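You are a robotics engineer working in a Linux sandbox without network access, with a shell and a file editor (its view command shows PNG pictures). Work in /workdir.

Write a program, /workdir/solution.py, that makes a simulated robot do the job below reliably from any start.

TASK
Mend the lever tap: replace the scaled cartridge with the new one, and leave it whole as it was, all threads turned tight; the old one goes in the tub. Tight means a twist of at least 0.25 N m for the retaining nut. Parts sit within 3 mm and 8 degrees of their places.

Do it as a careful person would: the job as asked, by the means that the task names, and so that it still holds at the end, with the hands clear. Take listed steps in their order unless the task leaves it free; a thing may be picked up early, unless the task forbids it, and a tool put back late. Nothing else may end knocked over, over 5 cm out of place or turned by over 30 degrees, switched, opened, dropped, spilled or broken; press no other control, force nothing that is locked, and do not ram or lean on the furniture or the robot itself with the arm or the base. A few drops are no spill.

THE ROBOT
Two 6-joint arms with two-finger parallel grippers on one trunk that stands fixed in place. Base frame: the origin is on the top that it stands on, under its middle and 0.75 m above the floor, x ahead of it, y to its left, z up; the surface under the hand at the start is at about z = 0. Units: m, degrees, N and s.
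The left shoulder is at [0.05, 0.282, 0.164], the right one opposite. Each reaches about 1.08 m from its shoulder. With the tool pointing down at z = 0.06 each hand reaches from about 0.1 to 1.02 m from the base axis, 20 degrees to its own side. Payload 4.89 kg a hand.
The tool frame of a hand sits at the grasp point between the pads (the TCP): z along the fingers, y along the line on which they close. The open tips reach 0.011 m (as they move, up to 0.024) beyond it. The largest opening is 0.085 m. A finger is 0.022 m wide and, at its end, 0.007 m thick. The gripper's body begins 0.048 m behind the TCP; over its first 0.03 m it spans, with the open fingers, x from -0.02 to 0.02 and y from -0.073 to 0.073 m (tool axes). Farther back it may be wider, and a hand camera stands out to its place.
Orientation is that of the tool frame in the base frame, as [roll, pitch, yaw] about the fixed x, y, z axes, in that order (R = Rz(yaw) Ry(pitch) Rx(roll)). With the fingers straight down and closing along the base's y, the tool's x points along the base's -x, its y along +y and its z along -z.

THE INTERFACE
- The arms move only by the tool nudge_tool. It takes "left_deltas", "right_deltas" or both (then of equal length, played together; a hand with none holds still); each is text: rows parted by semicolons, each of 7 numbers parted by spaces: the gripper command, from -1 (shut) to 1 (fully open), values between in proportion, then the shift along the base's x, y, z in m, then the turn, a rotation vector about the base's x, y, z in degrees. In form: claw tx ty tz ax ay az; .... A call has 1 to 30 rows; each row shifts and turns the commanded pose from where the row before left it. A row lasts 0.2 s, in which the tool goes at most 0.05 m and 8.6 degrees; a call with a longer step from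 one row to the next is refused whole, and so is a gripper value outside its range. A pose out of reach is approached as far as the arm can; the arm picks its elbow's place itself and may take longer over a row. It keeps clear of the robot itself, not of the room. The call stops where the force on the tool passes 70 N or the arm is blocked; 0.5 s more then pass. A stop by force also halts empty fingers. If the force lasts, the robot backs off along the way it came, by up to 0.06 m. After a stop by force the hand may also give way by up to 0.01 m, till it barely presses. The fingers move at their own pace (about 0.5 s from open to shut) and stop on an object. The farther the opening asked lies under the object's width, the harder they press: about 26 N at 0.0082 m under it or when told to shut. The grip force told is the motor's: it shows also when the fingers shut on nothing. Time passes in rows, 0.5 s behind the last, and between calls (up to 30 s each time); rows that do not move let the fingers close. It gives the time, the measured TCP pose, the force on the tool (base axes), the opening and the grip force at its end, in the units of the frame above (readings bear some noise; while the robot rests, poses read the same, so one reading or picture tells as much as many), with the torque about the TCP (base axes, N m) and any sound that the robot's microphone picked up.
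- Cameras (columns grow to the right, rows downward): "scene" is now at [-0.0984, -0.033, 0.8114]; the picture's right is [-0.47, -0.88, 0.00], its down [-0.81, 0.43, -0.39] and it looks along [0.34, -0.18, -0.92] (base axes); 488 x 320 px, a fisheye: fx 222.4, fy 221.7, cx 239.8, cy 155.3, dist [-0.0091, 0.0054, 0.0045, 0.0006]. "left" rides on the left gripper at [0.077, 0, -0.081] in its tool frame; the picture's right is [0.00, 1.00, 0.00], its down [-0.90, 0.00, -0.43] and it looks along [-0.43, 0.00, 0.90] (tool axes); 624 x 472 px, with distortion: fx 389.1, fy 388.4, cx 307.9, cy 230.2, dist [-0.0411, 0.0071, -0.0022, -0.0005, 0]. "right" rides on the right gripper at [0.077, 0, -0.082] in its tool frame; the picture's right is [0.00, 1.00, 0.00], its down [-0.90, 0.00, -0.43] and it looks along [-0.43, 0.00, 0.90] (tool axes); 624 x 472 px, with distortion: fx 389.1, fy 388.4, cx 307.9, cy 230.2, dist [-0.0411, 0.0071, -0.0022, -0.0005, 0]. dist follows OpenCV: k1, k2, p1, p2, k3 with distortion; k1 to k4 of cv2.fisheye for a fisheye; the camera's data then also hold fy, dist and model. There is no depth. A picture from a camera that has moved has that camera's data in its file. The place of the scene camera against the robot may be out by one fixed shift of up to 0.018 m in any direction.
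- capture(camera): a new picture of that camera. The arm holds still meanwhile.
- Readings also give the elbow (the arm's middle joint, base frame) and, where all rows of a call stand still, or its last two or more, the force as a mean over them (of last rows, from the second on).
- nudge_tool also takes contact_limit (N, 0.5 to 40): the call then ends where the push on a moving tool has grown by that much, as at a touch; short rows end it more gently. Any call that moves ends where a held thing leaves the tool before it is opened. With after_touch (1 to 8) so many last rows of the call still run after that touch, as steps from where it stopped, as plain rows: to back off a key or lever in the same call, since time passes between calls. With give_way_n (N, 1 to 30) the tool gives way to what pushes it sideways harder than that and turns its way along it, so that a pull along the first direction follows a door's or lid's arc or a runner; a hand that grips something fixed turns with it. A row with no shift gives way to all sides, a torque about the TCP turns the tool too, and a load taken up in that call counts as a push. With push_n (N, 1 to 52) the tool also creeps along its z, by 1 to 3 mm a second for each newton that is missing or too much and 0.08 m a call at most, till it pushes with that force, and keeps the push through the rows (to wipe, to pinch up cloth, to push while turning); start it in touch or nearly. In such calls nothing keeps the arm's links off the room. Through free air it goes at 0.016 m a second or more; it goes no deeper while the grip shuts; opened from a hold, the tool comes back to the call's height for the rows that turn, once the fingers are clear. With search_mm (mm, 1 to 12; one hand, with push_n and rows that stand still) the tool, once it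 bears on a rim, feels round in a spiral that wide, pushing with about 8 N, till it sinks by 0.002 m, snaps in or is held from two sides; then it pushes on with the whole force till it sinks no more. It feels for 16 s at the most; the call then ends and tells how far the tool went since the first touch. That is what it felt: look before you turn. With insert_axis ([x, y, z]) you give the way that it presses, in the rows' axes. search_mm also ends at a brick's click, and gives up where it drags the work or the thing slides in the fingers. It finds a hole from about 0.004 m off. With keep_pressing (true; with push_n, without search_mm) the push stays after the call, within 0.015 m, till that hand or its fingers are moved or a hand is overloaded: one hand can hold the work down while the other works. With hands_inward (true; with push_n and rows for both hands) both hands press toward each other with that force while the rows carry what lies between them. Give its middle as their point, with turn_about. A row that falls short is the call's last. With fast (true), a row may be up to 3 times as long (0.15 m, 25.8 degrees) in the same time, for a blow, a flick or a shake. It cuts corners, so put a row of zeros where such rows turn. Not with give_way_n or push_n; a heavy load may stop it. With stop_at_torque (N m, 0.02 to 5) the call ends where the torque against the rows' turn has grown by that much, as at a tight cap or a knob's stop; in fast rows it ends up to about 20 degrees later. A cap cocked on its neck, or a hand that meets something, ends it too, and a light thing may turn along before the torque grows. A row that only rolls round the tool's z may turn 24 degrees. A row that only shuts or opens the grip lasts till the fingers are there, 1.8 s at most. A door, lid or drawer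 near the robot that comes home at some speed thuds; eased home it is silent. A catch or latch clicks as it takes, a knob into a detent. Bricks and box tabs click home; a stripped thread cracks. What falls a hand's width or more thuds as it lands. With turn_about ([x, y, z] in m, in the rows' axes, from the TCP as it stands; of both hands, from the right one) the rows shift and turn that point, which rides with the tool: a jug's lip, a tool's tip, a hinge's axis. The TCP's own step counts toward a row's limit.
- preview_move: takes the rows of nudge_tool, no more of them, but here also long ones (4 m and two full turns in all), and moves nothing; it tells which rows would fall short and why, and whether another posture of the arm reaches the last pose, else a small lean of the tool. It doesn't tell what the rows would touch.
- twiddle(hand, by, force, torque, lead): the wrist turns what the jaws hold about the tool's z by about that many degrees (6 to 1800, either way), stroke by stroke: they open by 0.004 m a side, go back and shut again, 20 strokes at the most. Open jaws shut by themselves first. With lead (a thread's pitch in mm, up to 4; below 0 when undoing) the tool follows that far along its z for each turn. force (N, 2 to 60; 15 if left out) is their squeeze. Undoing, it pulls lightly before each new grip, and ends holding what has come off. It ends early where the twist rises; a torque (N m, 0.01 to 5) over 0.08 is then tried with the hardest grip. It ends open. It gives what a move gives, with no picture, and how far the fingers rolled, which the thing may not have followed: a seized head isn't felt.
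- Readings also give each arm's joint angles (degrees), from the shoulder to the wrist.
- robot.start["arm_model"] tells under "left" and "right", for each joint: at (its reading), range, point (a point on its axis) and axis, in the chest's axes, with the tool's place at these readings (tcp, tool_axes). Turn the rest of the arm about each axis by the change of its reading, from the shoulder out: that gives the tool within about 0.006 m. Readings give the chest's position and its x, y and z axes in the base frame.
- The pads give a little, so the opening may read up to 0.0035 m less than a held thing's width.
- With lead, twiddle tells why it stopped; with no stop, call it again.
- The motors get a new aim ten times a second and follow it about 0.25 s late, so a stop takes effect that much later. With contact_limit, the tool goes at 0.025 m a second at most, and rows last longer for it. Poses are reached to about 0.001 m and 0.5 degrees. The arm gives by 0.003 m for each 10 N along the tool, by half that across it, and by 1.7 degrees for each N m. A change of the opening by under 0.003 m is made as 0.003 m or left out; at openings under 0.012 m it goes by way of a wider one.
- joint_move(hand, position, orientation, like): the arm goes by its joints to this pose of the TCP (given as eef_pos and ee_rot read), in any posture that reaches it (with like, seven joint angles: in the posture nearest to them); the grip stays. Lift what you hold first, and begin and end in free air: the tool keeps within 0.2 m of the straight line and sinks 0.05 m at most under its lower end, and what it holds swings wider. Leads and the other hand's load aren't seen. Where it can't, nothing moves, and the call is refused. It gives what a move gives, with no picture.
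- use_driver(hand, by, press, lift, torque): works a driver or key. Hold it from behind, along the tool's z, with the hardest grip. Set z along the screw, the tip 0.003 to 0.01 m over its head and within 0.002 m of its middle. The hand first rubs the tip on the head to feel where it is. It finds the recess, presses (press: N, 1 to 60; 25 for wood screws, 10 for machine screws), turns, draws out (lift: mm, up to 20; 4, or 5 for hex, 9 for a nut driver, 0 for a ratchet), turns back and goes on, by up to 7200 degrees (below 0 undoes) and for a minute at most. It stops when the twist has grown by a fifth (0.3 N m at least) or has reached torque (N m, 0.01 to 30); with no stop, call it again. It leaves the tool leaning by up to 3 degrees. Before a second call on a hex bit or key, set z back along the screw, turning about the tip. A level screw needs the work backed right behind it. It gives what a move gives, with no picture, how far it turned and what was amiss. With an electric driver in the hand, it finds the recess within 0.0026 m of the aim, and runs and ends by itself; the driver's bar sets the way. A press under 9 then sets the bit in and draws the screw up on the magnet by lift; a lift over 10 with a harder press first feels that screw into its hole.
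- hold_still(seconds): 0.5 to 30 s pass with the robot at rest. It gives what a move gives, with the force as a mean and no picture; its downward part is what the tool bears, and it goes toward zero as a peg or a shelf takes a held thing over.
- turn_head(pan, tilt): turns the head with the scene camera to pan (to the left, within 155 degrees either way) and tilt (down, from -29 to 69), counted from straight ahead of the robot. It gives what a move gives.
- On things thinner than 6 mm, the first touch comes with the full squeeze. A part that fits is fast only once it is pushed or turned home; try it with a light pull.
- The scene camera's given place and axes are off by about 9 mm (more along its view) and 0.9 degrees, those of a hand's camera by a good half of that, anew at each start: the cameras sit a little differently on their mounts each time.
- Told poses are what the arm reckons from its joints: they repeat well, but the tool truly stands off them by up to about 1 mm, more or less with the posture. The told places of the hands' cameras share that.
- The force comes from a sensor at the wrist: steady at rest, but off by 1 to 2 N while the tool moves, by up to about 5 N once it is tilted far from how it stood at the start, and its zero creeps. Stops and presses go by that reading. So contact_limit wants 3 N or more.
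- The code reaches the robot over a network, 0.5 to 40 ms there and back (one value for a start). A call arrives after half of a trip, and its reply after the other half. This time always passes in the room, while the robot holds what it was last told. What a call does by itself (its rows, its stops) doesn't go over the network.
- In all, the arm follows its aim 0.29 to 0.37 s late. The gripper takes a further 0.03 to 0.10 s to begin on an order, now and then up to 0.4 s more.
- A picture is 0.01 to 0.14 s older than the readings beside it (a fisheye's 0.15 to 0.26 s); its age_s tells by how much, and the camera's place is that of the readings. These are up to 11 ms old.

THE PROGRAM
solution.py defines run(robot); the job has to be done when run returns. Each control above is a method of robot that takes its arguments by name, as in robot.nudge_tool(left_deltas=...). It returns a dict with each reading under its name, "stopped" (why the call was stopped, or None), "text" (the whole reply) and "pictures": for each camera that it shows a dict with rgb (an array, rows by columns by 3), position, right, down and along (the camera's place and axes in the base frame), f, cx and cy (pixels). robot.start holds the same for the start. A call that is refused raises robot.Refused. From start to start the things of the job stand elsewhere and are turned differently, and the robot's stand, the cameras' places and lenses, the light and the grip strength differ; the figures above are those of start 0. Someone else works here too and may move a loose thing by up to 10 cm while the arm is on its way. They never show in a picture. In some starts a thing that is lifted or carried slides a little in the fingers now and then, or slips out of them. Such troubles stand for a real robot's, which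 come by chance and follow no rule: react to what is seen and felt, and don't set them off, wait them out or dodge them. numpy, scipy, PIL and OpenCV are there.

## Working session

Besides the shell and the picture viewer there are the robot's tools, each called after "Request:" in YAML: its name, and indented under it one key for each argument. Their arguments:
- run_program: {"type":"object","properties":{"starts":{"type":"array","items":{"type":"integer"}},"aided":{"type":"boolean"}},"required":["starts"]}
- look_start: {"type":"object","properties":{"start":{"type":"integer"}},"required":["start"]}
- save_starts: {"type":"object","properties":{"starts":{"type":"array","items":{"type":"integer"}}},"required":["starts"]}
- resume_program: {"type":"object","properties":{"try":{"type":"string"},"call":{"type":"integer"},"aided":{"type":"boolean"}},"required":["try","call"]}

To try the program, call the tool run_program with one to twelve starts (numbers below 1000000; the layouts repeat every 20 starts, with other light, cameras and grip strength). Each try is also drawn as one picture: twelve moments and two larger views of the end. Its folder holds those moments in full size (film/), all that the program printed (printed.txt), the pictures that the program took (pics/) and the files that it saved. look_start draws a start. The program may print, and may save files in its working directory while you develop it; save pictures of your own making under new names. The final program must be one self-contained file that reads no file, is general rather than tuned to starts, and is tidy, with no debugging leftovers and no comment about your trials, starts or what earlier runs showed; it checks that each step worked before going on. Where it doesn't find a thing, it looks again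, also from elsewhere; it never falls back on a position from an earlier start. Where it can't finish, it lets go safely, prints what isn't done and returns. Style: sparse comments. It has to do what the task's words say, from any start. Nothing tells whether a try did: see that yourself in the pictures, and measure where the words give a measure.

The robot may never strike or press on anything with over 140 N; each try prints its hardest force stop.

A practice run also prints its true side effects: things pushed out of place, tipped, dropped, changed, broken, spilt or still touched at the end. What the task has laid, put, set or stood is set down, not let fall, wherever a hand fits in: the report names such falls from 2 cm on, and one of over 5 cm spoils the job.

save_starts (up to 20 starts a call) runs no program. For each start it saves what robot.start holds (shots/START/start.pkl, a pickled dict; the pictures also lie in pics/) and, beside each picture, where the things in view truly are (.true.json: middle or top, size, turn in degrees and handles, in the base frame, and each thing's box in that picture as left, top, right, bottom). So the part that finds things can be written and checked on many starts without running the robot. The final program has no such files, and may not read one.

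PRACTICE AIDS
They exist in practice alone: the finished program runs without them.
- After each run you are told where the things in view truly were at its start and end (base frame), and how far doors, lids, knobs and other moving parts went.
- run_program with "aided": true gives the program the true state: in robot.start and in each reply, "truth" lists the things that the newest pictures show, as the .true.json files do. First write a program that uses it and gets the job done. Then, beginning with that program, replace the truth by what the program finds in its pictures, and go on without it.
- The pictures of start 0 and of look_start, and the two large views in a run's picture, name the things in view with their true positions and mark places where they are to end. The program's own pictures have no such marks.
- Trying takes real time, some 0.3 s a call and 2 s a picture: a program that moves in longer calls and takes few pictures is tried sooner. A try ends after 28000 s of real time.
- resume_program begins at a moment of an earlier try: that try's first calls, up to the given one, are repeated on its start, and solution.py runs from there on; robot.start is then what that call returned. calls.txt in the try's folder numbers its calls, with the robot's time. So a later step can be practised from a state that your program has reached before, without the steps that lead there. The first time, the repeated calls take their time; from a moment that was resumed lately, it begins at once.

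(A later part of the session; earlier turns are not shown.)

```bash
cd /workdir && cat mk.sh && wc -l dev/core.py dev/proxy.py solution.py && cat dev/core.py | sed -n 1,500p
```

```text
#!/bin/bash
# mk.sh dev|final
cd /workdir
if [ "$1" = final ]; then cp dev/core.py solution.py; else cat dev/core.py dev/proxy.py > solution.py; fi
python -m py_compile solution.py
  979 dev/core.py
   53 dev/proxy.py
 1032 solution.py
 2064 total
"""Mends the lever tap with the right hand: strips it, swaps the cartridge and builds it up again."""
import math
from collections import namedtuple
from dataclasses import dataclass
from functools import cached_property

import cv2
import numpy as np
from scipy.optimize import least_squares
from scipy.spatial.transform import Rotation

# Lengths are in m, but rims, skins and the lug are in mm. Angles are in degrees.
# At heading 0 a spout, handle or lug points at the robot; at yaw 0 the hand's camera is on that side.
MAT_TOP, PLATE_TOP, TUB_FLOOR, TUB_RIM = 0.005, 0.015, 0.009, 0.035
DOT_HEIGHT, DOT_RADIUS = 0.023, 0.007
THREAD_START, THREAD_TURN, PITCH = 0.0875, 1425, 0.0015
CAMERA_IN_TOOL = np.array([0.077, 0.0, -0.082])
UPPER_ARM, FOREARM, WRIST_ASIDE, WRIST_BACK, WRIST_RISE = 0.425, 0.392, 0.134, 0.1, 0.078
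ELBOW_ROOM = 0.575
HOVER = 0.045
TRIES = 5


@dataclass(frozen=True)
class Part:
    name: str
    seat: float  # height of its foot on the tap
    hold: float  # height of the TCP over its foot
    width: float  # between the fingers
    radius: float
    height: float
    rims: tuple  # radius, height and half the arc that faces the camera
    skin: tuple  # radius and height of a face, least and most yellowness of it
    clear: float  # fit of the rims that counts as seen
    rest: tuple  # where it is laid aside, from the tap

    @property
    def opening(self):
        return max(self.width + 0.018, 0.04)


CARTRIDGE = ((5, 71.2, 180), (5, 52.3, 70), (12, 51.3, 130), (17.4, 44.5, 130), (17.75, 2.5, 70))
LEVER = Part("lever", 0.109, 0.0255, 0.046, 0.024, 0.023,
             ((7, 23, 180), (23, 18, 180)), (15, 22, -1, 1), 0.45, (0.115, -0.245))
SHROUD = Part("shroud", 0.079, 0.023, 0.057, 0.029, 0.031,
              ((9, 30.3, 180), (28.6, 30.8, 180)), (19, 30, -0.16, 0.33), 0.52, (0.12, -0.15))
NUT = Part("retaining nut", 0.082, 0.0235, 0.050, 0.026, 0.024,
           ((12.8, 23.3, 180), (25.3, 23.4, 180), (25.7, 1, 70)), (19, 23.3, 0.3, 0.7), 0.48, (0.055, -0.12))
RING = Part("thrust ring", 0.097, 0.0236, 0.039, 0.020, 0.005,
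            ((12.7, 4.5, 180), (20.2, 5, 180)), (16.5, 5, -0.1, 0.1), 0.5, (0.09, 0.125))
OLD = Part("scaled cartridge", 0.053, 0.0775, 0.010, 0.022, 0.072,
           CARTRIDGE, (14.7, 44.5, 0.1, 0.3), 0.36, (0.0, 0.12))
NEW = Part("new cartridge", 0.053, 0.0775, 0.010, 0.022, 0.072,
           CARTRIDGE + ((17, 11, 70),), (14.7, 44.5, -0.8, -0.34), 0.34, (0.0, 0.14))
LUG_TOP = [[(18.5, y, 43.3), (21, y, 43.3)] for y in (-3.3, 3.3)] + [[(21, -2.5, 43.3), (21, 2.5, 43.3)]]
LUG_FACE = [[(21, y, 32), (21, y, 43)] for y in (-3.3, 3.3)] + [[(21, -2.5, 30.5), (21, 2.5, 30.5)]]

# A rounded box in its owner's frame: middle along x, half sizes, corner radius and top.
Shape = namedtuple("Shape", "x half_x half_y radius top")
MAT = Shape(0, 0.125, 0.29, 0, MAT_TOP)
BEHIND_MAT = Shape(0.35, 0.2, 0.6, 0, 0.3)
PLATE = Shape(-0.01, 0.065, 0.07, 0, PLATE_TOP)
TAP = (PLATE, Shape(0, 0, 0, 0.029, 0.08), Shape(0, 0, 0, 0.022, 0.092), Shape(-0.055, 0.049, 0.016, 0, 0.082))
TUB = Shape(0, 0.045, 0.06, 0, TUB_RIM)


class Trouble(Exception):
    """A step did not work and may be tried again."""


def wrap(angle):
    return (angle + 180) % 360 - 180


def level(angle):
    angle = np.radians(angle)
    return np.stack([np.cos(angle), np.sin(angle), np.zeros_like(angle)], -1)


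def bearing(vector):
    return np.degrees(np.arctan2(vector[..., 1], vector[..., 0]))


def turned(vector, angle):
    """Vectors turned about the vertical."""
    vector, angle = np.asarray(vector, float), np.asarray(angle, float)
    flat = vector[..., :1] * level(angle) + vector[..., 1:2] * level(angle + 90)
    return flat[..., :2] if vector.shape[-1] == 2 else flat + vector * [0, 0, 1]


def lattice(reach, step):
    ticks = [np.arange(-round(r / s), round(r / s) + 1) * s for r, s in np.broadcast(reach, step)]
    return np.stack(np.meshgrid(*ticks, indexing="ij"), -1).reshape(-1, len(ticks))


def soft_best(candidates, scores, sharpness=60):
    weights = np.exp(sharpness * (scores - scores.max()))
    return weights @ candidates / weights.sum()


def distance_to(shape, pose, points):
    """Level distance of points from a shape whose owner stands at pose (x, y, heading)."""
    local = turned(points[..., :2] - pose[:2], -pose[2]) - (shape.x, 0)
    beyond = np.abs(local) - (shape.half_x, shape.half_y)
    return np.linalg.norm(np.maximum(beyond, 0), axis=-1) + np.minimum(beyond.max(-1), 0) - shape.radius


def upper_hull(heights):
    """Indices of the corners of a taut line laid over evenly spaced heights."""
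    corners = [0]
    while corners[-1] < len(heights) - 1:
        ahead = heights[corners[-1] + 1:] - heights[corners[-1]]
        steps = np.arange(1, len(ahead) + 1)
        corners.append(corners[-1] + 1 + int(np.argmax(ahead / steps + 1e-9 * steps)))
    return corners


def tool_axes(yaw, lean):
    return Rotation.from_euler("ZY", [yaw, 180 - lean], degrees=True)


class View:
    """One picture with the place of its camera."""

    def __init__(self, picture, tcp=None, tool=None, mount=None):
        self.rgb = np.asarray(picture["rgb"], np.float32)
        self.focal = np.array([picture["f"], picture.get("fy", picture["f"])])
        self.centre = np.array([picture["cx"], picture["cy"]])
        self.dist = np.asarray(picture.get("dist", np.zeros(5)), float)
        self.fisheye = picture.get("model") == "fisheye"
        self.told_axes = np.column_stack([picture["right"], picture["down"], picture["along"]])
        self.origin, self.axes = np.array(picture["position"]), self.told_axes
        self.tcp, self.tool = tcp, tool
        if mount is not None:
            self.mounted(mount)

    def mounted(self, mount):
        self.origin = self.tcp + self.tool.apply(CAMERA_IN_TOOL + mount[:3])
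        self.axes = self.told_axes @ Rotation.from_rotvec(mount[3:]).as_matrix()
        return self

    def bend(self, xy):
        k = self.dist
        x, y = xy[..., :1], xy[..., 1:]
        if self.fisheye:
            r = np.hypot(x, y) + 1e-9
            t = np.arctan(r)
            return xy * t * np.polyval([*k[3::-1], 1], t * t) / r
        r2 = np.minimum(x * x + y * y, 2.0)
        skew = [2 * k[2] * x * y + k[3] * (r2 + 2 * x * x), k[2] * (r2 + 2 * y * y) + 2 * k[3] * x * y]
        return xy * (1 + k[0] * r2 + k[1] * r2 * r2) + np.concatenate(skew, -1)

    def project(self, points):
        seen = (points - self.origin) @ self.axes
        return self.centre + self.focal * self.bend(seen[..., :2] / np.maximum(seen[..., 2:], 0.02))

    def on_plane(self, pixels, z):
        seen = (np.asarray(pixels, float) - self.centre) / self.focal
        xy = seen.copy()
        for _ in range(15):
            xy += seen - self.bend(xy)
        ray = np.concatenate([xy, np.ones_like(xy[..., :1])], -1) @ self.axes.T
        return self.origin + ray * (z - self.origin[2]) / np.minimum(ray[..., 2:], -0.05)

    def pixel_size(self, point):
        return np.linalg.norm(point - self.origin) / self.focal[0]

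    def pick(self, image, pixels, outside=0.0):
        flat = pixels.reshape(-1, 2).astype(np.float32)
        rows = np.resize(flat, (len(flat) // 1000 + 1, 1000, 2))
        values = cv2.remap(image, rows, None, cv2.INTER_LINEAR, borderValue=outside)
        return values.reshape(-1, *image.shape[2:])[:len(flat)].reshape(pixels.shape[:-1] + image.shape[2:])

    def sample(self, image, points):
        return self.pick(image, self.project(points), math.nan)

    @cached_property
    def tints(self):
        """How red, how blue and how yellow each pixel is."""
        soft = cv2.GaussianBlur(self.rgb, (0, 0), 0.6)
        r, g, b = np.moveaxis(soft, -1, 0)
        top = soft.max(-1) + 12
        return (r - np.maximum(g, b)) / top, (b - np.maximum(r, g)) / top, (g - b) / top

    @cached_property
    def tensor(self):
        soft = cv2.GaussianBlur(self.rgb, (0, 0), 0.8)
        gx, gy = cv2.Sobel(soft, cv2.CV_32F, 1, 0) / 8, cv2.Sobel(soft, cv2.CV_32F, 0, 1) / 8
        return np.stack([(gx * gx).sum(-1), (gx * gy).sum(-1), (gy * gy).sum(-1)], -1)

    def edges(self, points, tangents):
        """How clearly the picture has an edge through each point along its tangent, from 0 to 1."""
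        pixels = self.project(points)
        u, v = np.moveaxis(self.project(points + 1e-4 * tangents) - pixels, -1, 0)
        xx, xy, yy = np.moveaxis(self.pick(self.tensor, pixels), -1, 0)
        along = np.maximum(xx * u * u + 2 * xy * u * v + yy * v * v, 0) / (u * u + v * v + 1e-12)
        edge = np.maximum(np.sqrt(np.maximum(xx + yy - along, 0)) - 1.5 * np.sqrt(along) - 0.5, 0)
        return edge / (edge + 3)


def in_chunks(score, candidates):
    return np.concatenate([score(chunk) for chunk in np.array_split(candidates, len(candidates) // 3000 + 1)])


def rim_points(view, feet, radius, height, arc, count):
    angles = bearing(view.origin - feet)[:, None] + arc * (2 * np.arange(count) + 1 - count) / count
    return feet[:, None] + (level(angles) * radius + [0, 0, height]) / 1000, level(angles + 90)


def rim_fit(views, part, feet, count):
    """How well the rims of a part that stands at each of these feet show in the pictures."""
    return np.concatenate([view.edges(*rim_points(view, feet, r, z, arc, max(6, round(count * arc / 180))))
                           for view in views for r, z, arc in part.rims], 1).mean(1)


def has_skin(view, part, feet):
    radius, height, least, most = part.skin
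    yellow = view.sample(view.tints[2], rim_points(view, feet, radius, height, 90, 7)[0])
    return ((yellow > least) & (yellow < most)).sum(1) >= 5


def match(views, part, guess, reach):
    """The foot of an upright part within reach (x, y, z) of the guess, and how well its rims fit there."""
    step = 2.5 * views[0].pixel_size(guess)
    feet = guess + lattice(reach, step)
    fits = in_chunks(lambda chunk: rim_fit(views, part, chunk, 16), feet)
    feet = (feet[np.argsort(fits)[-5:], None] + lattice(np.minimum(reach, step), step / 3)).reshape(-1, 3)
    fits = rim_fit(views, part, feet, 36)
    return soft_best(feet, fits), fits.max()


def line_fit(view, origins, headings, lines, count):
    """How well the straight edges of a thing show, for each of its origins and headings."""
    lines, headings = np.asarray(lines, float), np.reshape(headings, (-1, 1))
    along = (np.arange(count) + 0.5)[:, None] / count
    points = (lines[:, None, 0] * (1 - along) + lines[:, None, 1] * along).reshape(-1, 3)
    tangents = np.repeat(lines[:, 1] - lines[:, 0], count, 0)
    tangents /= np.linalg.norm(tangents, axis=1, keepdims=True)
    return view.edges(np.reshape(origins, (-1, 1, 3)) + turned(points, headings), turned(tangents, headings)).mean(1)


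def fit_outline(views, shape, pose, reach):
    """The pose (x, y, heading) of a rectangle within reach of a guess, and how well its edges fit."""
    corners = [(shape.x + i * shape.half_x, j * shape.half_y, shape.top) for i, j in ((1, 1), (1, -1), (-1, -1), (-1, 1))]
    lines = list(zip(corners, corners[1:] + corners[:1]))

    def fit(poses):
        return np.mean([line_fit(view, poses * [1, 1, 0], poses[:, 2], lines, 16) for view in views], 0)

    step = np.array([0.002, 0.002, math.degrees(0.002 / shape.half_y)])
    poses = pose + lattice(reach, step)
    poses = poses[in_chunks(fit, poses).argmax()] + lattice(np.minimum(reach, step), step / 5)
    fits = fit(poses)
    return soft_best(poses, fits, 150), fits.max()


def fit_dot(view, middle, heading):
    """Fits the lever's red and blue dot: its middle, the lever's heading and how well it fits."""
    cells = lattice((0.0105, 0.0105, 0), 0.00035)
    rgb = np.nan_to_num(view.sample(view.rgb, middle + cells))
    tint = rgb[:, 0] - rgb[:, 2]
    soft = 0.7 * view.pixel_size(middle)

    def fit(x):
        offsets = cells - [x[0], x[1], 0]
        inside = 0.5 + 0.5 * np.tanh((DOT_RADIUS - np.linalg.norm(offsets, axis=1)) / soft)
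        left = 0.5 + 0.5 * np.tanh(offsets @ level(x[2] + 90) / soft)
        basis = np.column_stack([inside * left, inside * (1 - left), 1 - inside])
        levels = np.linalg.lstsq(basis, tint, rcond=None)[0]
        return basis @ levels - tint, levels

    x = least_squares(lambda x: fit(x)[0], [0, 0, heading], x_scale=[0.001, 0.001, 6], max_nfev=25).x
    miss, (red, blue, _) = fit(x)
    return middle + [x[0], x[1], 0], wrap(x[2]), (1 - miss.var() / (tint.var() + 1)) * (red > 15 and blue < -15)


def find_dot(view, z):
    """The middle of the lever's dot at this height and the lever's heading, or None."""
    red, blue, _ = view.tints
    _, _, stats, spots = cv2.connectedComponentsWithStats((red > 0.25).astype(np.uint8))
    cells = lattice((0.011, 0.011, 0), 0.0005)
    best, least = None, 0.75
    for area, spot in zip(stats[1:, 4], spots[1:]):
        point = view.on_plane(spot, z)
        other_half = cells[view.sample(blue, point + cells) > 0.25]
        if 20e-6 < area * view.pixel_size(point) ** 2 < 250e-6 and len(other_half) >= 80:
            across = -np.median(other_half, axis=0)
            middle, heading, fit = fit_dot(view, point - across / 2, bearing(across) - 90)
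            if fit > least:
                best, least = (middle, heading), fit
    return best


def lug_heading(view, foot):
    """The new cartridge's heading by its lug, and whether the lug was seen face on."""
    facing = bearing(view.origin - foot)
    for lines, reach, least in ((LUG_FACE, 35, 0.58), (LUG_TOP, 150, 0.35)):
        ways = facing + np.arange(-reach, reach + 0.1, 0.5)
        pale = view.sample(view.tints[1], foot + level(ways) * 0.0195 + [0, 0, 0.0433]) < 0.25
        fits = line_fit(view, foot, ways, np.array(lines) / 1000, 5) * pale
        if fits.max() > least:
            near = np.abs(ways - ways[fits.argmax()]) < 10
            return wrap(soft_best(ways[near], fits[near]) - 180), lines is LUG_FACE
    return facing, False  # hidden behind the stem


def find_mat(view):
    """The middle of the blue mat in the head's picture, or None."""
    cells = lattice((0.35, 0.6, 0), 0.01).reshape(71, 121, 3) + [0.42, 0, MAT_TOP]
    r, g, b = np.moveaxis(view.sample(view.rgb, cells), -1, 0)
    navy = ((b - r > 0.2 * (b + 12)) & (g < 115)).astype(np.float32)
    cover = cv2.boxFilter(navy, -1, (59, 25), borderType=cv2.BORDER_CONSTANT)
    return soft_best(cells.reshape(-1, 3), cover.ravel())[:2] if cover.max() > 0.35 else None


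def find_tub(view):
    """The pose of the red tub, or None."""
    outlines = cv2.findContours((view.tints[0] > 0.3).astype(np.uint8), cv2.RETR_EXTERNAL, cv2.CHAIN_APPROX_NONE)[0]
    if not outlines:
        return None
    rim = view.on_plane(max(outlines, key=cv2.contourArea)[:, 0], TUB_RIM)
    middle, sides, angle = cv2.minAreaRect(rim[:, :2].astype(np.float32))
    heading = (angle + 90 * (sides[0] > sides[1]) + 90) % 180 - 90
    pose, fit = fit_outline([view], TUB, np.r_[middle, heading], (0.014, 0.014, 4))
    return pose if fit > 0.4 else None


def calibrate(views, pixels, guess):
    """The camera's true seat on the hand and the dot's place, from pictures of the dot all round."""
    def errors(x):
        misses = [view.mounted(x[:6]).project(x[6:]) - pixel for view, pixel in zip(views, pixels)]
        return np.r_[np.ravel(misses) / 0.4, x[:3] / 0.004, x[3:6] / 0.008, (x[8] - guess[2]) / 0.0007]

    best = least_squares(errors, np.r_[np.zeros(6), guess], x_scale=0.001, loss="soft_l1", f_scale=2).x
    return best[:6], best[6:], 0.4 * np.median(np.abs(errors(best)[:2 * len(views)]))


class Hand:
    """One arm; a pose is x, y, z, yaw and the lean of the fingers away from the camera's side."""

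    def __init__(self, robot, side, reply):
        self.robot, self.side, self.reply = robot, side, reply
        model = robot.start["arm_model"][side]
        self.base, self.sense = np.array(model["point"][0][:2]), model["axis"][0][2]
        self.opening, self.gripping = 0.085, False
        self.heard = ""

    def read(self, name):
        return np.array(self.reply[f"{self.side}_{name}"], float)

    @property
    def pos(self):
        return self.read("eef_pos")

    @property
    def tool(self):
        return Rotation.from_euler("xyz", self.read("ee_rot"), degrees=True)

    @property
    def yaw(self):
        joints = self.read("joint angles")
        rough = self.sense * (joints[0] - joints[6])
        return rough + wrap(bearing(self.tool.apply([0, 1, 0])) - 90 - rough)

    @property
    def pose(self):
        return np.r_[self.pos, self.yaw, math.degrees(math.asin(self.tool.apply([0, 0, 1]) @ level(self.yaw)))]

    def pan(self, xy):
        """The shoulder's pan with the tool over this place; the wrist rolls 160 degrees to either side of it."""
        out = np.asarray(xy)[:2] - self.base
        return bearing(out) - math.degrees(math.asin(min(WRIST_ASIDE / np.linalg.norm(out), 1)))

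    def nearest_yaw(self, xy, yaw):
        pan = self.pan(xy)
        return pan + float(np.clip(wrap(yaw - pan), -160, 160))

    def elbow_y(self, pos):
        out = math.sqrt(max(np.sum((pos[:2] - self.base) ** 2) - WRIST_ASIDE ** 2, 0)) - WRIST_BACK
        span = math.hypot(out, pos[2] + WRIST_RISE)
        bend = math.acos(min((UPPER_ARM ** 2 + span ** 2 - FOREARM ** 2) / (2 * UPPER_ARM * span), 1))
        return self.base[1] + UPPER_ARM * math.cos(math.atan2(pos[2] + WRIST_RISE, out) + bend) * level(self.pan(pos))[1]

    def play(self, steps, **guards):
        """Plays rows of shift and turn; tells whether one of the guards ended them."""
        claw = 2 * self.opening / 0.085 - 1
        for first in range(0, len(steps), 30):
            rows = "; ".join(" ".join(f"{v:.6f}" for v in (claw, *step)) for step in steps[first:first + 30])
            self.reply = self.robot.nudge_tool(**{f"{self.side}_deltas": rows}, **guards)
            self.heard += "".join(line for line in self.reply["text"].splitlines() if "heard" in line)
            stopped = self.reply["stopped"]
            if stopped:
                if self.gripping if "left the tool" in stopped else not guards:
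                    raise Trouble(stopped)
                return True
        return False

    def follow(self, poses, pace=0.035):
        here, axes, steps = self.pose, self.tool, []
        for goal in np.atleast_2d(poses):
            change = goal - here
            count = max(1, math.ceil(max(np.linalg.norm(change[:3]) / pace, np.linalg.norm(change[3:]) / 7.5)))
            for k in range(1, count + 1):
                before, axes = axes, tool_axes(*(here + change * k / count)[3:])
                steps.append([*change[:3] / count, *(axes * before.inv()).as_rotvec(degrees=True)])
            here = goal
        self.play(steps)
        if np.linalg.norm(self.pos - here[:3]) > 0.004 or abs(self.yaw - here[3]) > 4:
            raise Trouble("the hand fell short of its aim")

    def rise(self, height, pace=0.02, **guards):
        count = max(1, math.ceil(abs(height) / pace))
        return self.play([[0, 0, height / count, 0, 0, 0]] * count, **guards)

    def feel_down(self, z, pace=0.002):
        """Lowers the tool till it touches or comes to this height; tells whether it touched."""
        return self.rise(z - self.pos[2], pace, contact_limit=4)

    def roll(self, angle, rise=0.0, pace=23, **guards):
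        count = max(1, math.ceil(abs(angle) / pace))
        return self.play([[0, 0, rise / count, 0, 0, angle / count]] * count, **guards)

    def stay(self, count=1, **guards):
        return self.play([[0] * 6] * count, **guards)

    def spread(self, opening):
        if abs(opening - self.opening) > 0.0005:
            self.opening, self.gripping = opening, False
            self.stay()

    def holds(self, part):
        return self.gripping and -0.004 < self.read("finger_gap") - part.width < 0.003

    def close_on(self, part):
        self.spread(min(self.opening, part.width + 0.005))
        self.spread(part.width - 0.009)
        self.gripping = True
        if not self.holds(part):
            raise Trouble(f"the fingers missed the {part.name}")

    def twist(self):
        """The torque against a clockwise turn, as a mean over three readings."""
        readings = [self.read("ft_torque")[2]]
        for _ in range(2):
            self.stay()
            readings.append(self.read("ft_torque")[2])
        return float(np.mean(readings))

    def outline(self, opening):
        """The hand as level discs: x, y and height from the TCP at yaw 0, and radius."""
        half = opening / 2
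        tip = np.interp(opening, (0.01, 0.039, 0.057, 0.085), (0.024, 0.0227, 0.0197, 0.011))
        discs = [(0.007, half + 0.004, -tip, 0.005), (-0.007, half + 0.004, -tip, 0.005),
                 (0, half + 0.01, 0.005, 0.012), (0, half + 0.02, 0.025, 0.016), (0, 0.053, 0.048, 0.021),
                 (0, 0.018, 0.048, 0.022), (-0.08, 0.02, 0.063, 0.03), (0, 0, 0.078, 0.04)]
        return np.array([(x, side * y, z, r) for x, y, z, r in discs for side in (1, -1)])


class Job:
    def __init__(self, robot):
        self.robot = robot
        self.hand = Hand(robot, "right", robot.start)
        self.other = Hand(robot, "left", robot.start)
        self.mount = np.zeros(6)
        self.mat = self.tap = self.tub = None  # poses: x, y, heading
        self.feet, self.headings = {}, {}  # of the parts that are not in the hand
        self.load = None  # the part in the hand
        self.load_drop = self.load_turn = 0.0  # its foot's depth under the TCP, and its heading less the yaw

    # The room as far as it is known

    def on_tap(self, part):
        return part in self.feet and self.feet[part][2] > 0.04

    def sits(self, part):
        askew = part is LEVER and abs(wrap(self.headings[part] - self.tap[2])) > 5
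        return abs(self.feet[part][2] - part.seat) < 0.0028 and not askew

    def ground(self, xy):
        height = np.zeros(np.shape(xy)[:-1])
        for shape, pose, top in ((MAT, self.mat, MAT_TOP), (TUB, self.tub, TUB_FLOOR), (PLATE, self.tap, PLATE_TOP)):
            height = np.where(distance_to(shape, pose, xy) < 0, top, height)
        return height

    def obstacles(self, but):
        yield from ((shape, self.tap) for shape in TAP)
        yield from ((shape, self.mat) for shape in (MAT, BEHIND_MAT))
        for turn, out, half in ((0, TUB.half_x, TUB.half_y), (90, TUB.half_y, TUB.half_x)):
            yield from ((Shape(side * (out - 0.002), 0, half, 0.002, TUB_RIM), self.tub + [0, 0, turn]) for side in (1, -1))
        yield Shape(0.07, 0.07, 0, 0.085, 0.3), np.r_[self.other.base, 40]
        for part, foot in self.feet.items():
            if part is but:
                continue
            pose = np.r_[foot[:2], self.headings.get(part, 0)]
            yield Shape(0, 0, 0, 0.006 if part in (OLD, NEW) else part.radius, foot[2] + part.height), pose
            if part in (OLD, NEW):
                yield Shape(0, 0, 0, 0.018, foot[2] + 0.045), pose
            if part is LEVER:
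                yield Shape(-0.05, 0.034, 0.012, 0, foot[2] + 0.032), pose
```

```bash
cd /workdir && cat dev/core.py | sed -n 500,1000p; cat dev/proxy.py
```

```text
    def lowest(self, poses, discs, room, but=None):
        """For each pose, the least height of the TCP at which these discs clear everything."""
        points = poses[:, None, :2] + turned(discs[:, :2], poses[:, 3:4])
        heights = np.zeros(points.shape[:2]) - discs[:, 2]
        for shape, pose in self.obstacles(but):
            over = distance_to(shape, pose, points) < discs[:, 3] + room
            heights = np.where(over, np.maximum(heights, shape.top - discs[:, 2]), heights)
        return heights.max(1)

    def footprint(self, part, depth):
        discs = [(0, 0, -depth, part.radius)]
        if part is LEVER:
            discs += [(*turned((-out, 0), self.load_turn), 0.012 - depth, 0.016) for out in (0.035, 0.055, 0.072)]
        return np.array(discs)

    def clear_height(self, poses):
        discs = self.hand.outline(self.hand.opening)
        if self.load:  # as low as it could hang after a slide
            discs = np.vstack([discs, self.footprint(self.load, self.load.height + 0.022)])
        return self.lowest(np.atleast_2d(poses), discs, 0.008) + 0.008

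    def has_elbow_room(self, pos):
        return self.hand.elbow_y(pos) > self.mat[1] - ELBOW_ROOM

    def travel(self, pos, yaw, lean=0.0):
        """Takes the hand there over whatever is in the way; it ends higher if it has to."""
        start, goal = self.hand.pose, np.r_[pos, yaw, lean]
        change = goal - start
        path = np.linspace(start, goal, 2 + int(max(np.linalg.norm(change[:2]) / 0.004, abs(change[3]) / 3)))
        path[1:-1, 2] = 0
        path[:, 2] = np.maximum(path[:, 2], self.clear_height(path))
        if not self.has_elbow_room(path[-1, :3]):
            raise Trouble("there is no room for the elbow")
        if np.abs(path[:, :3] - start[:3])[[0, -1]].max() < 0.003 and path[:, 2].max() < start[2] + 0.003 and abs(change[4]) < 1:
            self.hand.roll(change[3])
        else:
            self.hand.follow(path[upper_hull(path[:, 2])][int(path[0, 2] < start[2] + 0.001):])

    def grasp_yaw(self, part, foot):
        """The yaw nearest to the part's heading at which the fingers fit round it."""
        heading = self.headings.get(part, 0) if part in (LEVER, NEW) else self.tap[2]
        if foot[2] > 0.04:
            return self.hand.nearest_yaw(foot, heading)
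        turns = (0, 180) if part is LEVER else sorted(range(-170, 181, 10), key=abs)
        poses = np.array([[*foot, self.hand.nearest_yaw(foot, heading + turn)] for turn in turns])
        if part is LEVER:
            poses = poses[np.abs(wrap(2 * (poses[:, 3] - heading))) < 20]
        for room, opening in ((0.008, part.opening), (0.001, part.width + 0.008)):
            free = self.lowest(poses, self.hand.outline(opening), room, part) < foot[2] + part.hold + 0.001
            if free.any():
                return poses[free.argmax(), 3]
        return None

    def resting_place(self, part):
        """A free spot on the mat, as near as may be to the part's own."""
        wanted = self.tap[:2] + turned(part.rest, self.mat[2])
        spots = wanted + lattice((0.25, 0.45), 0.005)
        spots = spots[distance_to(MAT, self.mat, spots) < -part.radius]
        spots = spots[np.argsort(np.linalg.norm(spots - wanted, axis=1))]
        poses = np.c_[spots, np.tile([MAT_TOP + part.hold, self.mat[2] - self.load_turn * (part is LEVER)], (len(spots), 1))]
        discs = np.vstack([self.hand.outline(part.opening), self.footprint(part, part.hold)])
        free = self.lowest(poses, discs, 0.01) < poses[:, 2] + 0.001
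        for pose in poses[free]:
            if self.has_elbow_room(pose[:3] + [0, 0, HOVER]):
                return pose[:2], self.hand.nearest_yaw(pose, pose[3])
        raise Trouble(f"there is no room for the {part.name}")

    # Looking

    def look(self):
        picture = self.robot.capture(camera="right")["pictures"]["right"]
        return View(picture, self.hand.pos, self.hand.tool, self.mount)

    def overview(self, turn=0, lean=-15):
        self.hand.spread(0.085)
        self.travel([*self.mat[:2], 0.33], self.hand.nearest_yaw(self.mat, self.mat[2] + turn), lean)
        return self.look()

    def place_tap(self, pose):
        self.tap = pose
        for part in filter(self.on_tap, self.feet):
            self.feet[part] = np.r_[pose[:2], self.feet[part][2]]

    def survey(self):
        """Finds the tap and the tub anew."""
        view = self.overview()
        pose, fit = fit_outline([view], PLATE, self.tap, (0.012, 0.012, 15))
        if fit < 0.38:
            pose, fit = fit_outline([view], PLATE, self.tap, (0.11, 0.11, 15))
        if fit >= 0.38:
            moved = np.linalg.norm(pose[:2] - self.tap[:2]) > 0.003
            self.place_tap(pose if moved else np.r_[self.tap[:2], pose[2]])
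        tub = find_tub(view)
        self.tub = self.tub if tub is None else tub
        return view

    def sight_on_tap(self, part, height):
        """Looks for a part on the tap from two sides, and corrects the tap's pose by what shows."""
        self.hand.spread(part.opening)
        hover, views = np.r_[self.tap[:2], height + part.hold + HOVER], []
        for turn in (80, 0):
            self.travel(hover, self.hand.nearest_yaw(hover, self.tap[2] + turn))
            views.append(self.look())
        foot, fit = match(views, part, np.r_[self.tap[:2], part.seat + 0.013], (0.006, 0.006, 0.016))
        if fit < part.clear or not has_skin(views[1], part, foot[None])[0]:
            return False
        if part is LEVER:
            dot = find_dot(views[1], foot[2] + DOT_HEIGHT)
            if dot is None:
                return False
            self.headings[part] = dot[1]
        self.feet[part] = foot
        shift = (foot[:2] - self.tap[:2]) * (foot[2] < part.seat + 0.004)
        pose = self.tap + np.r_[shift * (1 if np.linalg.norm(shift) > 0.0015 else 0.4), 0]
        plate, fit = fit_outline(views, PLATE, pose, (0.002, 0.002, 24))
        self.place_tap(np.r_[pose[:2], plate[2]] if fit > 0.2 else pose)
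        if part is NEW:
            self.headings[part] = lug_heading(views[1], foot)[0]
        return True

    def sight_aside(self, part, xy):
        """Looks for a part that stands about here, from where it can be taken."""
        self.hand.spread(part.opening)
        for _ in range(3):
            foot = np.r_[xy, self.ground(xy)]
            yaw = self.grasp_yaw(part, foot)
            self.travel(foot + [0, 0, part.hold + HOVER], self.mat[2] if yaw is None else yaw)
            view = self.look()
            foot, fit = match([view], part, foot, (0.016, 0.016, 0))
            if self.ground(foot) != self.ground(xy):
                foot, fit = match([view], part, np.r_[foot[:2], self.ground(foot)], (0.016, 0.016, 0))
            if fit < part.clear or not has_skin(view, part, foot[None])[0]:
                return False
            settled = np.linalg.norm(foot[:2] - xy) < 0.006
            if part is LEVER:
                dot = find_dot(view, foot[2] + DOT_HEIGHT)
                if dot is None:
                    return False
                self.headings[part] = dot[1]
            if part is NEW:
                self.headings[part], face_on = lug_heading(view, foot)
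                settled = settled and face_on
            self.feet[part], xy = foot, foot[:2]
            if settled:
                break
        return True

    def scan(self, view, part):
        """The likeliest places of an upright part in a picture from afar."""
        if part is LEVER:
            dot = find_dot(view, MAT_TOP + DOT_HEIGHT)
            return [] if dot is None else [dot[0][:2]]
        spots = self.mat[:2] + lattice((0.25, 0.42), 0.002)
        feet = np.c_[spots, self.ground(spots)]
        feet = feet[in_chunks(lambda chunk: has_skin(view, part, chunk), feet)]
        feet = feet[np.linalg.norm(feet[:, :2] - self.tap[:2], axis=1) > 0.03]
        fits = in_chunks(lambda chunk: rim_fit([view], part, chunk, 20), feet) if len(feet) else np.zeros(1)
        found = []
        while fits.max() > part.clear - 0.06 and len(found) < 2:
            found.append(feet[fits.argmax(), :2])
            fits[np.linalg.norm(feet[:, :2] - found[-1], axis=1) < 0.02] = 0
        return found

    def locate(self, part):
        """Sights a part where it was left, or else searches for it."""
        if self.on_tap(part):
            if self.sight_on_tap(part, self.feet[part][2]):
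                return
        elif part in self.feet and self.sight_aside(part, self.feet[part][:2]):
            return
        self.feet.pop(part, None)
        for turn, lean in ((0, -15), (180, -15), (90, 5), (-90, 5)):
            view = self.survey() if turn == 0 else self.overview(turn, lean)
            for xy in self.scan(view, part):
                if self.has_elbow_room(np.r_[xy, part.hold + HOVER]) and self.sight_aside(part, xy):
                    return
            if turn == 0 and self.sight_on_tap(part, part.seat + 0.02):
                return
        raise Trouble(f"the {part.name} is not to be found upright")

    def measure_load(self):
        """Where the held part's foot is from the TCP, at yaw 0; the part has to hang true."""
        part, hand = self.load, self.hand
        view = self.look()
        foot, fit = match([view], part, hand.pos - [0, 0, part.hold + 0.009], (0.002, 0.002, 0.013))
        drop = hand.pos[2] - foot[2]
        if not hand.holds(part) or fit < 0.85 * part.clear or drop > part.hold + 0.006:
            raise Trouble(f"the {part.name} has slid in the fingers")
        if abs(drop - self.load_drop) < 0.003:
            drop = self.load_drop
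            foot, _ = match([view], part, hand.pos - [0, 0, drop], (0.003, 0.003, 0))
        if part is LEVER:
            dot = find_dot(view, foot[2] + DOT_HEIGHT)
            self.load_turn = self.load_turn if dot is None else wrap(dot[1] - hand.yaw)
        if part is NEW:
            heading, face_on = lug_heading(view, foot)
            self.load_turn = wrap(heading - hand.yaw) if face_on else self.load_turn
        return np.array([turned(foot - hand.pos, -hand.yaw)[0], 0, -drop])

    # Handling

    def set_out(self):
        """Swings the left arm out of the way, finds the kit and calibrates the right camera on it."""
        left, hand = self.other, self.hand
        left.rise(max(0.47 - left.pos[2], 0), 0.04)
        first = left.sense * left.read("joint angles")[0]
        pans = np.linspace(first, 130, 2 + int((130 - first) / 6))
        left.follow([[*(left.base + turned((0.38, -WRIST_ASIDE), pan)), 0.62, pan, 0] for pan in pans], 0.045)
        hand.reply = left.reply
        hand.rise(max(0.36 - hand.pos[2], 0), 0.04)
        view, (dot, heading) = self.find_tap()
        views, pixels = [view], [view.project(dot)]
        for turn, z in ((0, 0.26), (-150, 0.26), (-150, 0.175), (-50, 0.175), (50, 0.175), (140, 0.175), (140, 0.26)):
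            goal = np.r_[dot[:2], z, hand.pan(dot) + turn, 0]
            if abs(hand.pose[4]) < 1:
                hand.roll(goal[3] - hand.yaw)
            hand.follow(goal)
            views.append(self.look())
            found = find_dot(views[-1], dot[2])
            if found is None:
                views.pop()
            else:
                pixels.append(views[-1].project(found[0]))
        self.mount, dot, error = calibrate(views, pixels, dot)
        if len(views) < 5 or error > 1.5:
            raise Trouble("the hand's camera could not be calibrated")
        view.mounted(self.mount)
        plate, _ = fit_outline([view], PLATE, np.r_[dot[:2], heading], (0.002, 0.002, 15))
        self.tap = np.r_[dot[:2], plate[2]]
        self.mat, _ = fit_outline([view], MAT, self.tap + np.r_[turned((0.025, 0), plate[2]), 0], (0.04, 0.04, 3))
        self.feet = {part: np.r_[dot[:2], part.seat] for part in (LEVER, SHROUD, NUT, RING, OLD)}
        self.headings[LEVER] = heading
        for yaw in (0, 180, -90):
            self.tub = find_tub(view)
            if self.tub is not None:
                return
            hand.follow([*self.mat[:2], 0.33, hand.nearest_yaw(self.mat, yaw), -15])
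            view = self.look()
        raise Trouble("the tub is not to be found")

    def find_tap(self):
        """A picture from above that shows the lever's dot, and that dot."""
        for pan in (0, 35, -35):
            self.hand.reply = self.robot.turn_head(pan=pan, tilt=66)
            middle = find_mat(View(self.robot.capture(camera="scene")["pictures"]["scene"]))
            if middle is None:
                continue
            for shift in ((0, 0), (0.05, 0.08), (0.07, -0.05)):
                self.hand.follow([*(middle + shift), 0.33, 0, -15])
                view = self.look()
                found = find_dot(view, LEVER.seat + DOT_HEIGHT)
                if found is not None:
                    return view, found
        raise Trouble("the tap is not to be found")

    def stroke_ends(self):
        pan = self.hand.pan(self.tap)
        return pan - 150, pan + 150

    def regrip_nut(self, z, yaw):
        self.hand.spread(NUT.width + 0.012)
        self.hand.roll(yaw - self.hand.yaw)
        self.hand.follow([*self.tap[:2], z, yaw, 0])
        self.hand.close_on(NUT)

    def unscrew(self):
        """Turns the held nut anticlockwise, stroke by stroke, till it comes away."""
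        hand, (first, last) = self.hand, self.stroke_ends()
        z = hand.pos[2]
        hand.roll(15, pace=1.5)
        for _ in range(8):
            angle = last - hand.yaw
            if hand.roll(angle, 0.001 + PITCH * angle / 360, stop_at_torque=0.6):
                angle -= last - hand.yaw
            if not hand.rise(0.004, 0.001, contact_limit=4):
                return
            z = min(z + PITCH * angle / 360, THREAD_START + NUT.hold)
            self.regrip_nut(z, first)
        raise Trouble("the nut does not come off")

    def screw_down(self, brisk):
        """Turns the held nut clockwise: briskly by so many degrees, then by feel till it is tight."""
        hand, (last, first) = self.hand, self.stroke_ends()
        total, wary, firm = 0.0, 0, 0
        while total < 3 * THREAD_TURN:
            if hand.yaw < last + 3:
                self.regrip_nut(NUT.seat + NUT.hold + 0.002, first)
            before = hand.yaw
            if total < brisk - 30:
                angle = min(before - last, brisk - total)
                if hand.roll(-angle, -0.001 - PITCH * angle / 360, stop_at_torque=0.5):
                    brisk, wary = 0, 3
            elif wary:
                hand.roll(-3)
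                twist = hand.twist()
                firm += (twist > 0.3) + (twist > 0.45)
                if firm >= 4:
                    hand.spread(NUT.opening)
                    return
                wary = 3 if twist > 0.15 else wary - 1
            else:
                angle = min(before - last, 30)
                if hand.roll(-angle, -PITCH * angle / 360, 5, stop_at_torque=0.2) or hand.read("ft_torque")[2] > 0.2:
                    wary = 3
            total += max(before - hand.yaw, 1)
        raise Trouble("the nut does not come tight")

    def fetch(self, part):
        """Takes a part that was just sighted, frees it if it is on the tap, and lifts it clear."""
        hand = self.hand
        fitted = self.on_tap(part)
        foot = np.r_[self.feet[part][:2], part.seat] if self.sits(part) else self.feet[part]
        yaw = self.stroke_ends()[0] if fitted and part is NUT else self.grasp_yaw(part, foot)
        if yaw is None:
            raise Trouble(f"the fingers do not fit round the {part.name}")
        z = foot[2] + part.hold - 0.003 * (fitted and part is RING)
        self.travel([*foot[:2], z + HOVER], yaw)
        hand.spread(part.width + 0.008)
        hand.follow([*foot[:2], hand.pos[2], yaw, 0])
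        hand.feel_down(z, 0.005)
        if hand.pos[2] > z + 0.003:
            raise Trouble(f"the fingers met something on the way to the {part.name}")
        hand.close_on(part)
        self.load_drop = hand.pos[2] - foot[2]
        if fitted and part is NUT:
            self.unscrew()
        del self.feet[part]
        self.load, self.load_turn = part, wrap(self.headings.get(part, 0) - hand.yaw)
        if fitted and part in (LEVER, SHROUD):
            hand.rise(0.006, 0.0007)
        hand.rise(self.clear_height(hand.pose)[0] - hand.pos[2], 0.012)
        self.check_load()

    def check_load(self):
        if not self.hand.holds(self.load):
            raise Trouble(f"the {self.load.name} has left the fingers")

    def release(self, z):
        """Lets go of the held part, whose foot is at this height."""
        part, hand = self.load, self.hand
        self.feet[part], self.headings[part] = np.r_[hand.pos[:2], z], wrap(hand.yaw + self.load_turn)
        self.load = None
        hand.spread(part.width + 0.012)
        hand.rise(HOVER)

    def put_down(self, xy, yaw):
        part, ground = self.load, float(self.ground(xy))
        self.travel([*xy, 0], yaw)
        self.check_load()
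        if not self.hand.feel_down(ground + part.hold - 0.008):
            raise Trouble(f"the {part.name} found nothing to stand on")
        self.release(ground)

    def insert(self):
        """Lowers the held part onto the tap, feeling for the way in."""
        part, hand = self.load, self.hand
        z, slack = (THREAD_START, 0.0045) if part is NUT else (part.seat, 0.003 if part is RING else 0.004)

        def yaw():
            if part is NUT:
                return self.stroke_ends()[1]
            return hand.nearest_yaw(self.tap, self.tap[2] - self.load_turn * (part in (LEVER, NEW)))

        self.measure_load()
        self.travel([*self.tap[:2], 0], yaw())
        offset = self.measure_load()
        hand.follow([*(self.tap[:2] - turned(offset[:2], yaw())), hand.pos[2], yaw(), 0])
        for feel in (False, False, True, False, True, False):
            if feel:
                hand.stay(2, push_n=6, search_mm=4)
            elif not hand.feel_down(z - offset[2] - 0.006):
                raise Trouble(f"the {part.name} did not meet the tap")
            self.check_load()
            if hand.pos[2] + offset[2] < z + slack:
                return
        raise Trouble(f"the {part.name} does not go on")

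    def press_home(self, part):
        """Pushes a snap fit home from above with the fingertips."""
        hand = self.hand
        hand.spread(0.024 if part is SHROUD else 0.012)
        hand.follow([*self.tap[:2], part.seat + part.height + 0.034, hand.yaw, 0])
        for force in (32, 45):
            hand.stay(6, push_n=force)
            if "snap" in hand.heard.split("pop")[-1]:
                break
        hand.rise(0.015)

    def free_hand(self):
        """After trouble: stands what is still held on the mat, and lifts the hand."""
        part, hand = self.load, self.hand
        if part and hand.holds(part):
            hand.rise(max(self.clear_height(hand.pose)[0] - hand.pos[2], 0), 0.005, contact_limit=12)
            self.put_down(*self.resting_place(part))
        else:
            self.load = None
            hand.spread(min(max(float(hand.read("finger_gap")), hand.opening) + 0.012, 0.085))
            hand.rise(0.03)

    # The steps of the job

    def take_off(self, part):
        self.locate(part)
        self.fetch(part)
        self.put_down(*self.resting_place(part))
        self.locate(part)
        if self.on_tap(part):
            raise Trouble(f"the {part.name} is still on the tap")

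    def scrap(self, part):
        self.survey()
        self.locate(part)
        self.fetch(part)
        towards = turned(self.tap[:2] + [0.1, 0] - self.tub[:2], -self.tub[2])
        spot = self.tub[:2] + turned(np.sign(towards) * (0.008, 0.022), self.tub[2])
        self.put_down(spot, self.hand.nearest_yaw(spot, self.tub[2]))
        self.locate(part)
        if distance_to(TUB, self.tub, self.feet[part]) > -0.015:
            raise Trouble(f"the {part.name} is not in the tub")

    def put_on(self, part):
        hand = self.hand
        self.locate(part)
        if not self.sits(part):
            self.fetch(part)
            hand.heard = ""
            self.insert()
            if part is NUT:
                self.feet[part], self.load = np.r_[self.tap[:2], part.seat], None
                self.screw_down(THREAD_TURN - 220)
            else:
                self.release(part.seat)
        elif part is NUT:
            self.regrip_nut(part.seat + part.hold + 0.002, self.stroke_ends()[1])
            self.screw_down(0)
        if part in (SHROUD, LEVER):
            self.press_home(part)
        self.locate(part)
        if not self.sits(part):
            raise Trouble(f"the {part.name} does not sit in its place")

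    def attempt(self, step, part):
        for tries_left in reversed(range(TRIES)):
            try:
                return step(part)
            except (Trouble, self.robot.Refused) as trouble:
                if not tries_left:
                    raise
                print(f"Trying again: {trouble}")
                self.recover()

    def recover(self):
        for _ in range(3):
            try:
                self.free_hand()
                return self.survey()
            except (Trouble, self.robot.Refused) as trouble:
                print(f"While letting go: {trouble}")


def run(robot):
    job = Job(robot)
    steps = [("find the new cartridge", job.locate, NEW)]
    steps += [(f"take off the {part.name}", job.take_off, part) for part in (LEVER, SHROUD, NUT, RING)]
    steps += [("put the scaled cartridge in the tub", job.scrap, OLD)]
    steps += [(f"fit the {part.name}", job.put_on, part) for part in (NEW, RING, NUT, SHROUD, LEVER)]
    ready = False
    try:
        job.set_out()
        ready = True
        while steps:
            job.attempt(*steps[0][1:])
            steps.pop(0)
    except (Trouble, robot.Refused) as trouble:
        print(f"Stopped: {trouble}. Not done: {', '.join(step[0] for step in steps)}.")
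    else:
        print("The tap is mended and the scaled cartridge is in the tub.")
    if ready:
        job.recover()


import json as _json, pickle as _pickle, sys as _sys, time as _time
_run = run
_T0 = _time.time()
def _note(s):
    with open('log.txt', 'a') as o: o.write(s + '\n')
_print = print
def print(*a):
    _print(*a); _note('PRINT ' + ' '.join(map(str, a)))
_SHORT = {'tap lever': 'lev', 'shroud': 'shr', 'retaining nut': 'nut', 'thrust ring': 'ring', 'new cartridge': 'new', 'scaled cartridge': 'old', 'lever tap': 'tap', 'tub': 'tub'}
class _Proxy:
    def __init__(self, robot):
        self._r, self.start, self.Refused, self._n, self._calls, self._job = robot, robot.start, robot.Refused, 0, 0, None
    def __getattr__(self, name):
        def call(**kw):
            f = _sys._getframe(1); stack = []; part = ''
            while f and f.f_code.co_name != 'run':
                stack.append(f.f_code.co_name)
                if isinstance(f.f_locals.get('self'), Job): self._job = f.f_locals['self']
                if isinstance(f.f_locals.get('part'), Part): part = f.f_locals['part'].name.split()[0][:3] + f.f_locals['part'].name.split()[-1][:3]
                f = f.f_back
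            where = '<'.join(s for s in stack if s not in ('play', 'attempt', '<listcomp>', 'look'))
            try: r = getattr(self._r, name)(**kw)
            except self.Refused as e:
                _note(f'REFUSED {where} {e}'); raise
            self._calls += 1
            if name == 'capture':
                self._n += 1
                p = r['pictures'][kw['camera']]; t = r.get('truth') or []
                t = t['things'] if isinstance(t, dict) else t
                j = self._job
                meta = dict({k: v for k, v in p.items() if k != 'rgb'}, tcp=j.hand.pos, rot=j.hand.tool.as_matrix(), truth=t, mount=j.mount, where=where, part=part,
                            png=cv2.imencode('.png', np.asarray(p['rgb']))[1].tobytes())
                _pickle.dump(meta, open(f'{self._n:03d}_{where.split("<")[0]}_{part}.pkl', 'wb'))
                tr = ' '.join(f"{_SHORT[k['name']]}({k['centre'][0]*1000:.0f} {k['centre'][1]*1000:.0f} f{k['foot_top_z'][0]*1000:.0f} y{k['yaw']+90:.0f}" + (f" T{k['tilt']}" if k['tilt'] else '') + ')' for k in t if k['name'] in _SHORT)
                _note(f'  #{self._n} {where} {part} tap={np.round(j.tap * [1000, 1000, 1], 1) if j.tap is not None else None} {tr}')
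                return r
            s = 'left' if 'left_deltas' in kw else 'right'
            extra = [l[:200] for l in r['text'].split('\n') if not l.startswith(('left_', 'right_', 'chest', 'head', 't:', 'left joints', 'right joints', 'truth', 'stops so far', 'stopped in row'))]
            g = lambda v, k=1, d=1: ' '.join(f'{x*k:.{d}f}' for x in v)
            q = r[s + '_joint angles']
            _note(f"{self._calls} {s[0]} t={r['t']} {where} {part} p={g(r[s+'_eef_pos'],1000)} y={q[0]-q[6]:.1f} F={g(r[s+'_wrist_force'])} Tz={r[s+'_ft_torque'][2]:.2f} g={r[s+'_finger_gap']*1000:.1f} ey={r[s+'_elbow'][1]*1000:.0f} {('STOP ' + r['stopped'][:40]) if r['stopped'] else ''} {extra or ''}")
            return r
        return call
_match = match
def match(views, part, guess, reach):
    foot, fit = _match(views, part, guess, reach)
    _note(f'    match {part.name} {np.round(foot * 1000, 1)} fit {fit:.2f}')
    return foot, fit
def run(robot):
    _run(_Proxy(robot))
    _note(f'END w={_time.time()-_T0:.0f}')
```

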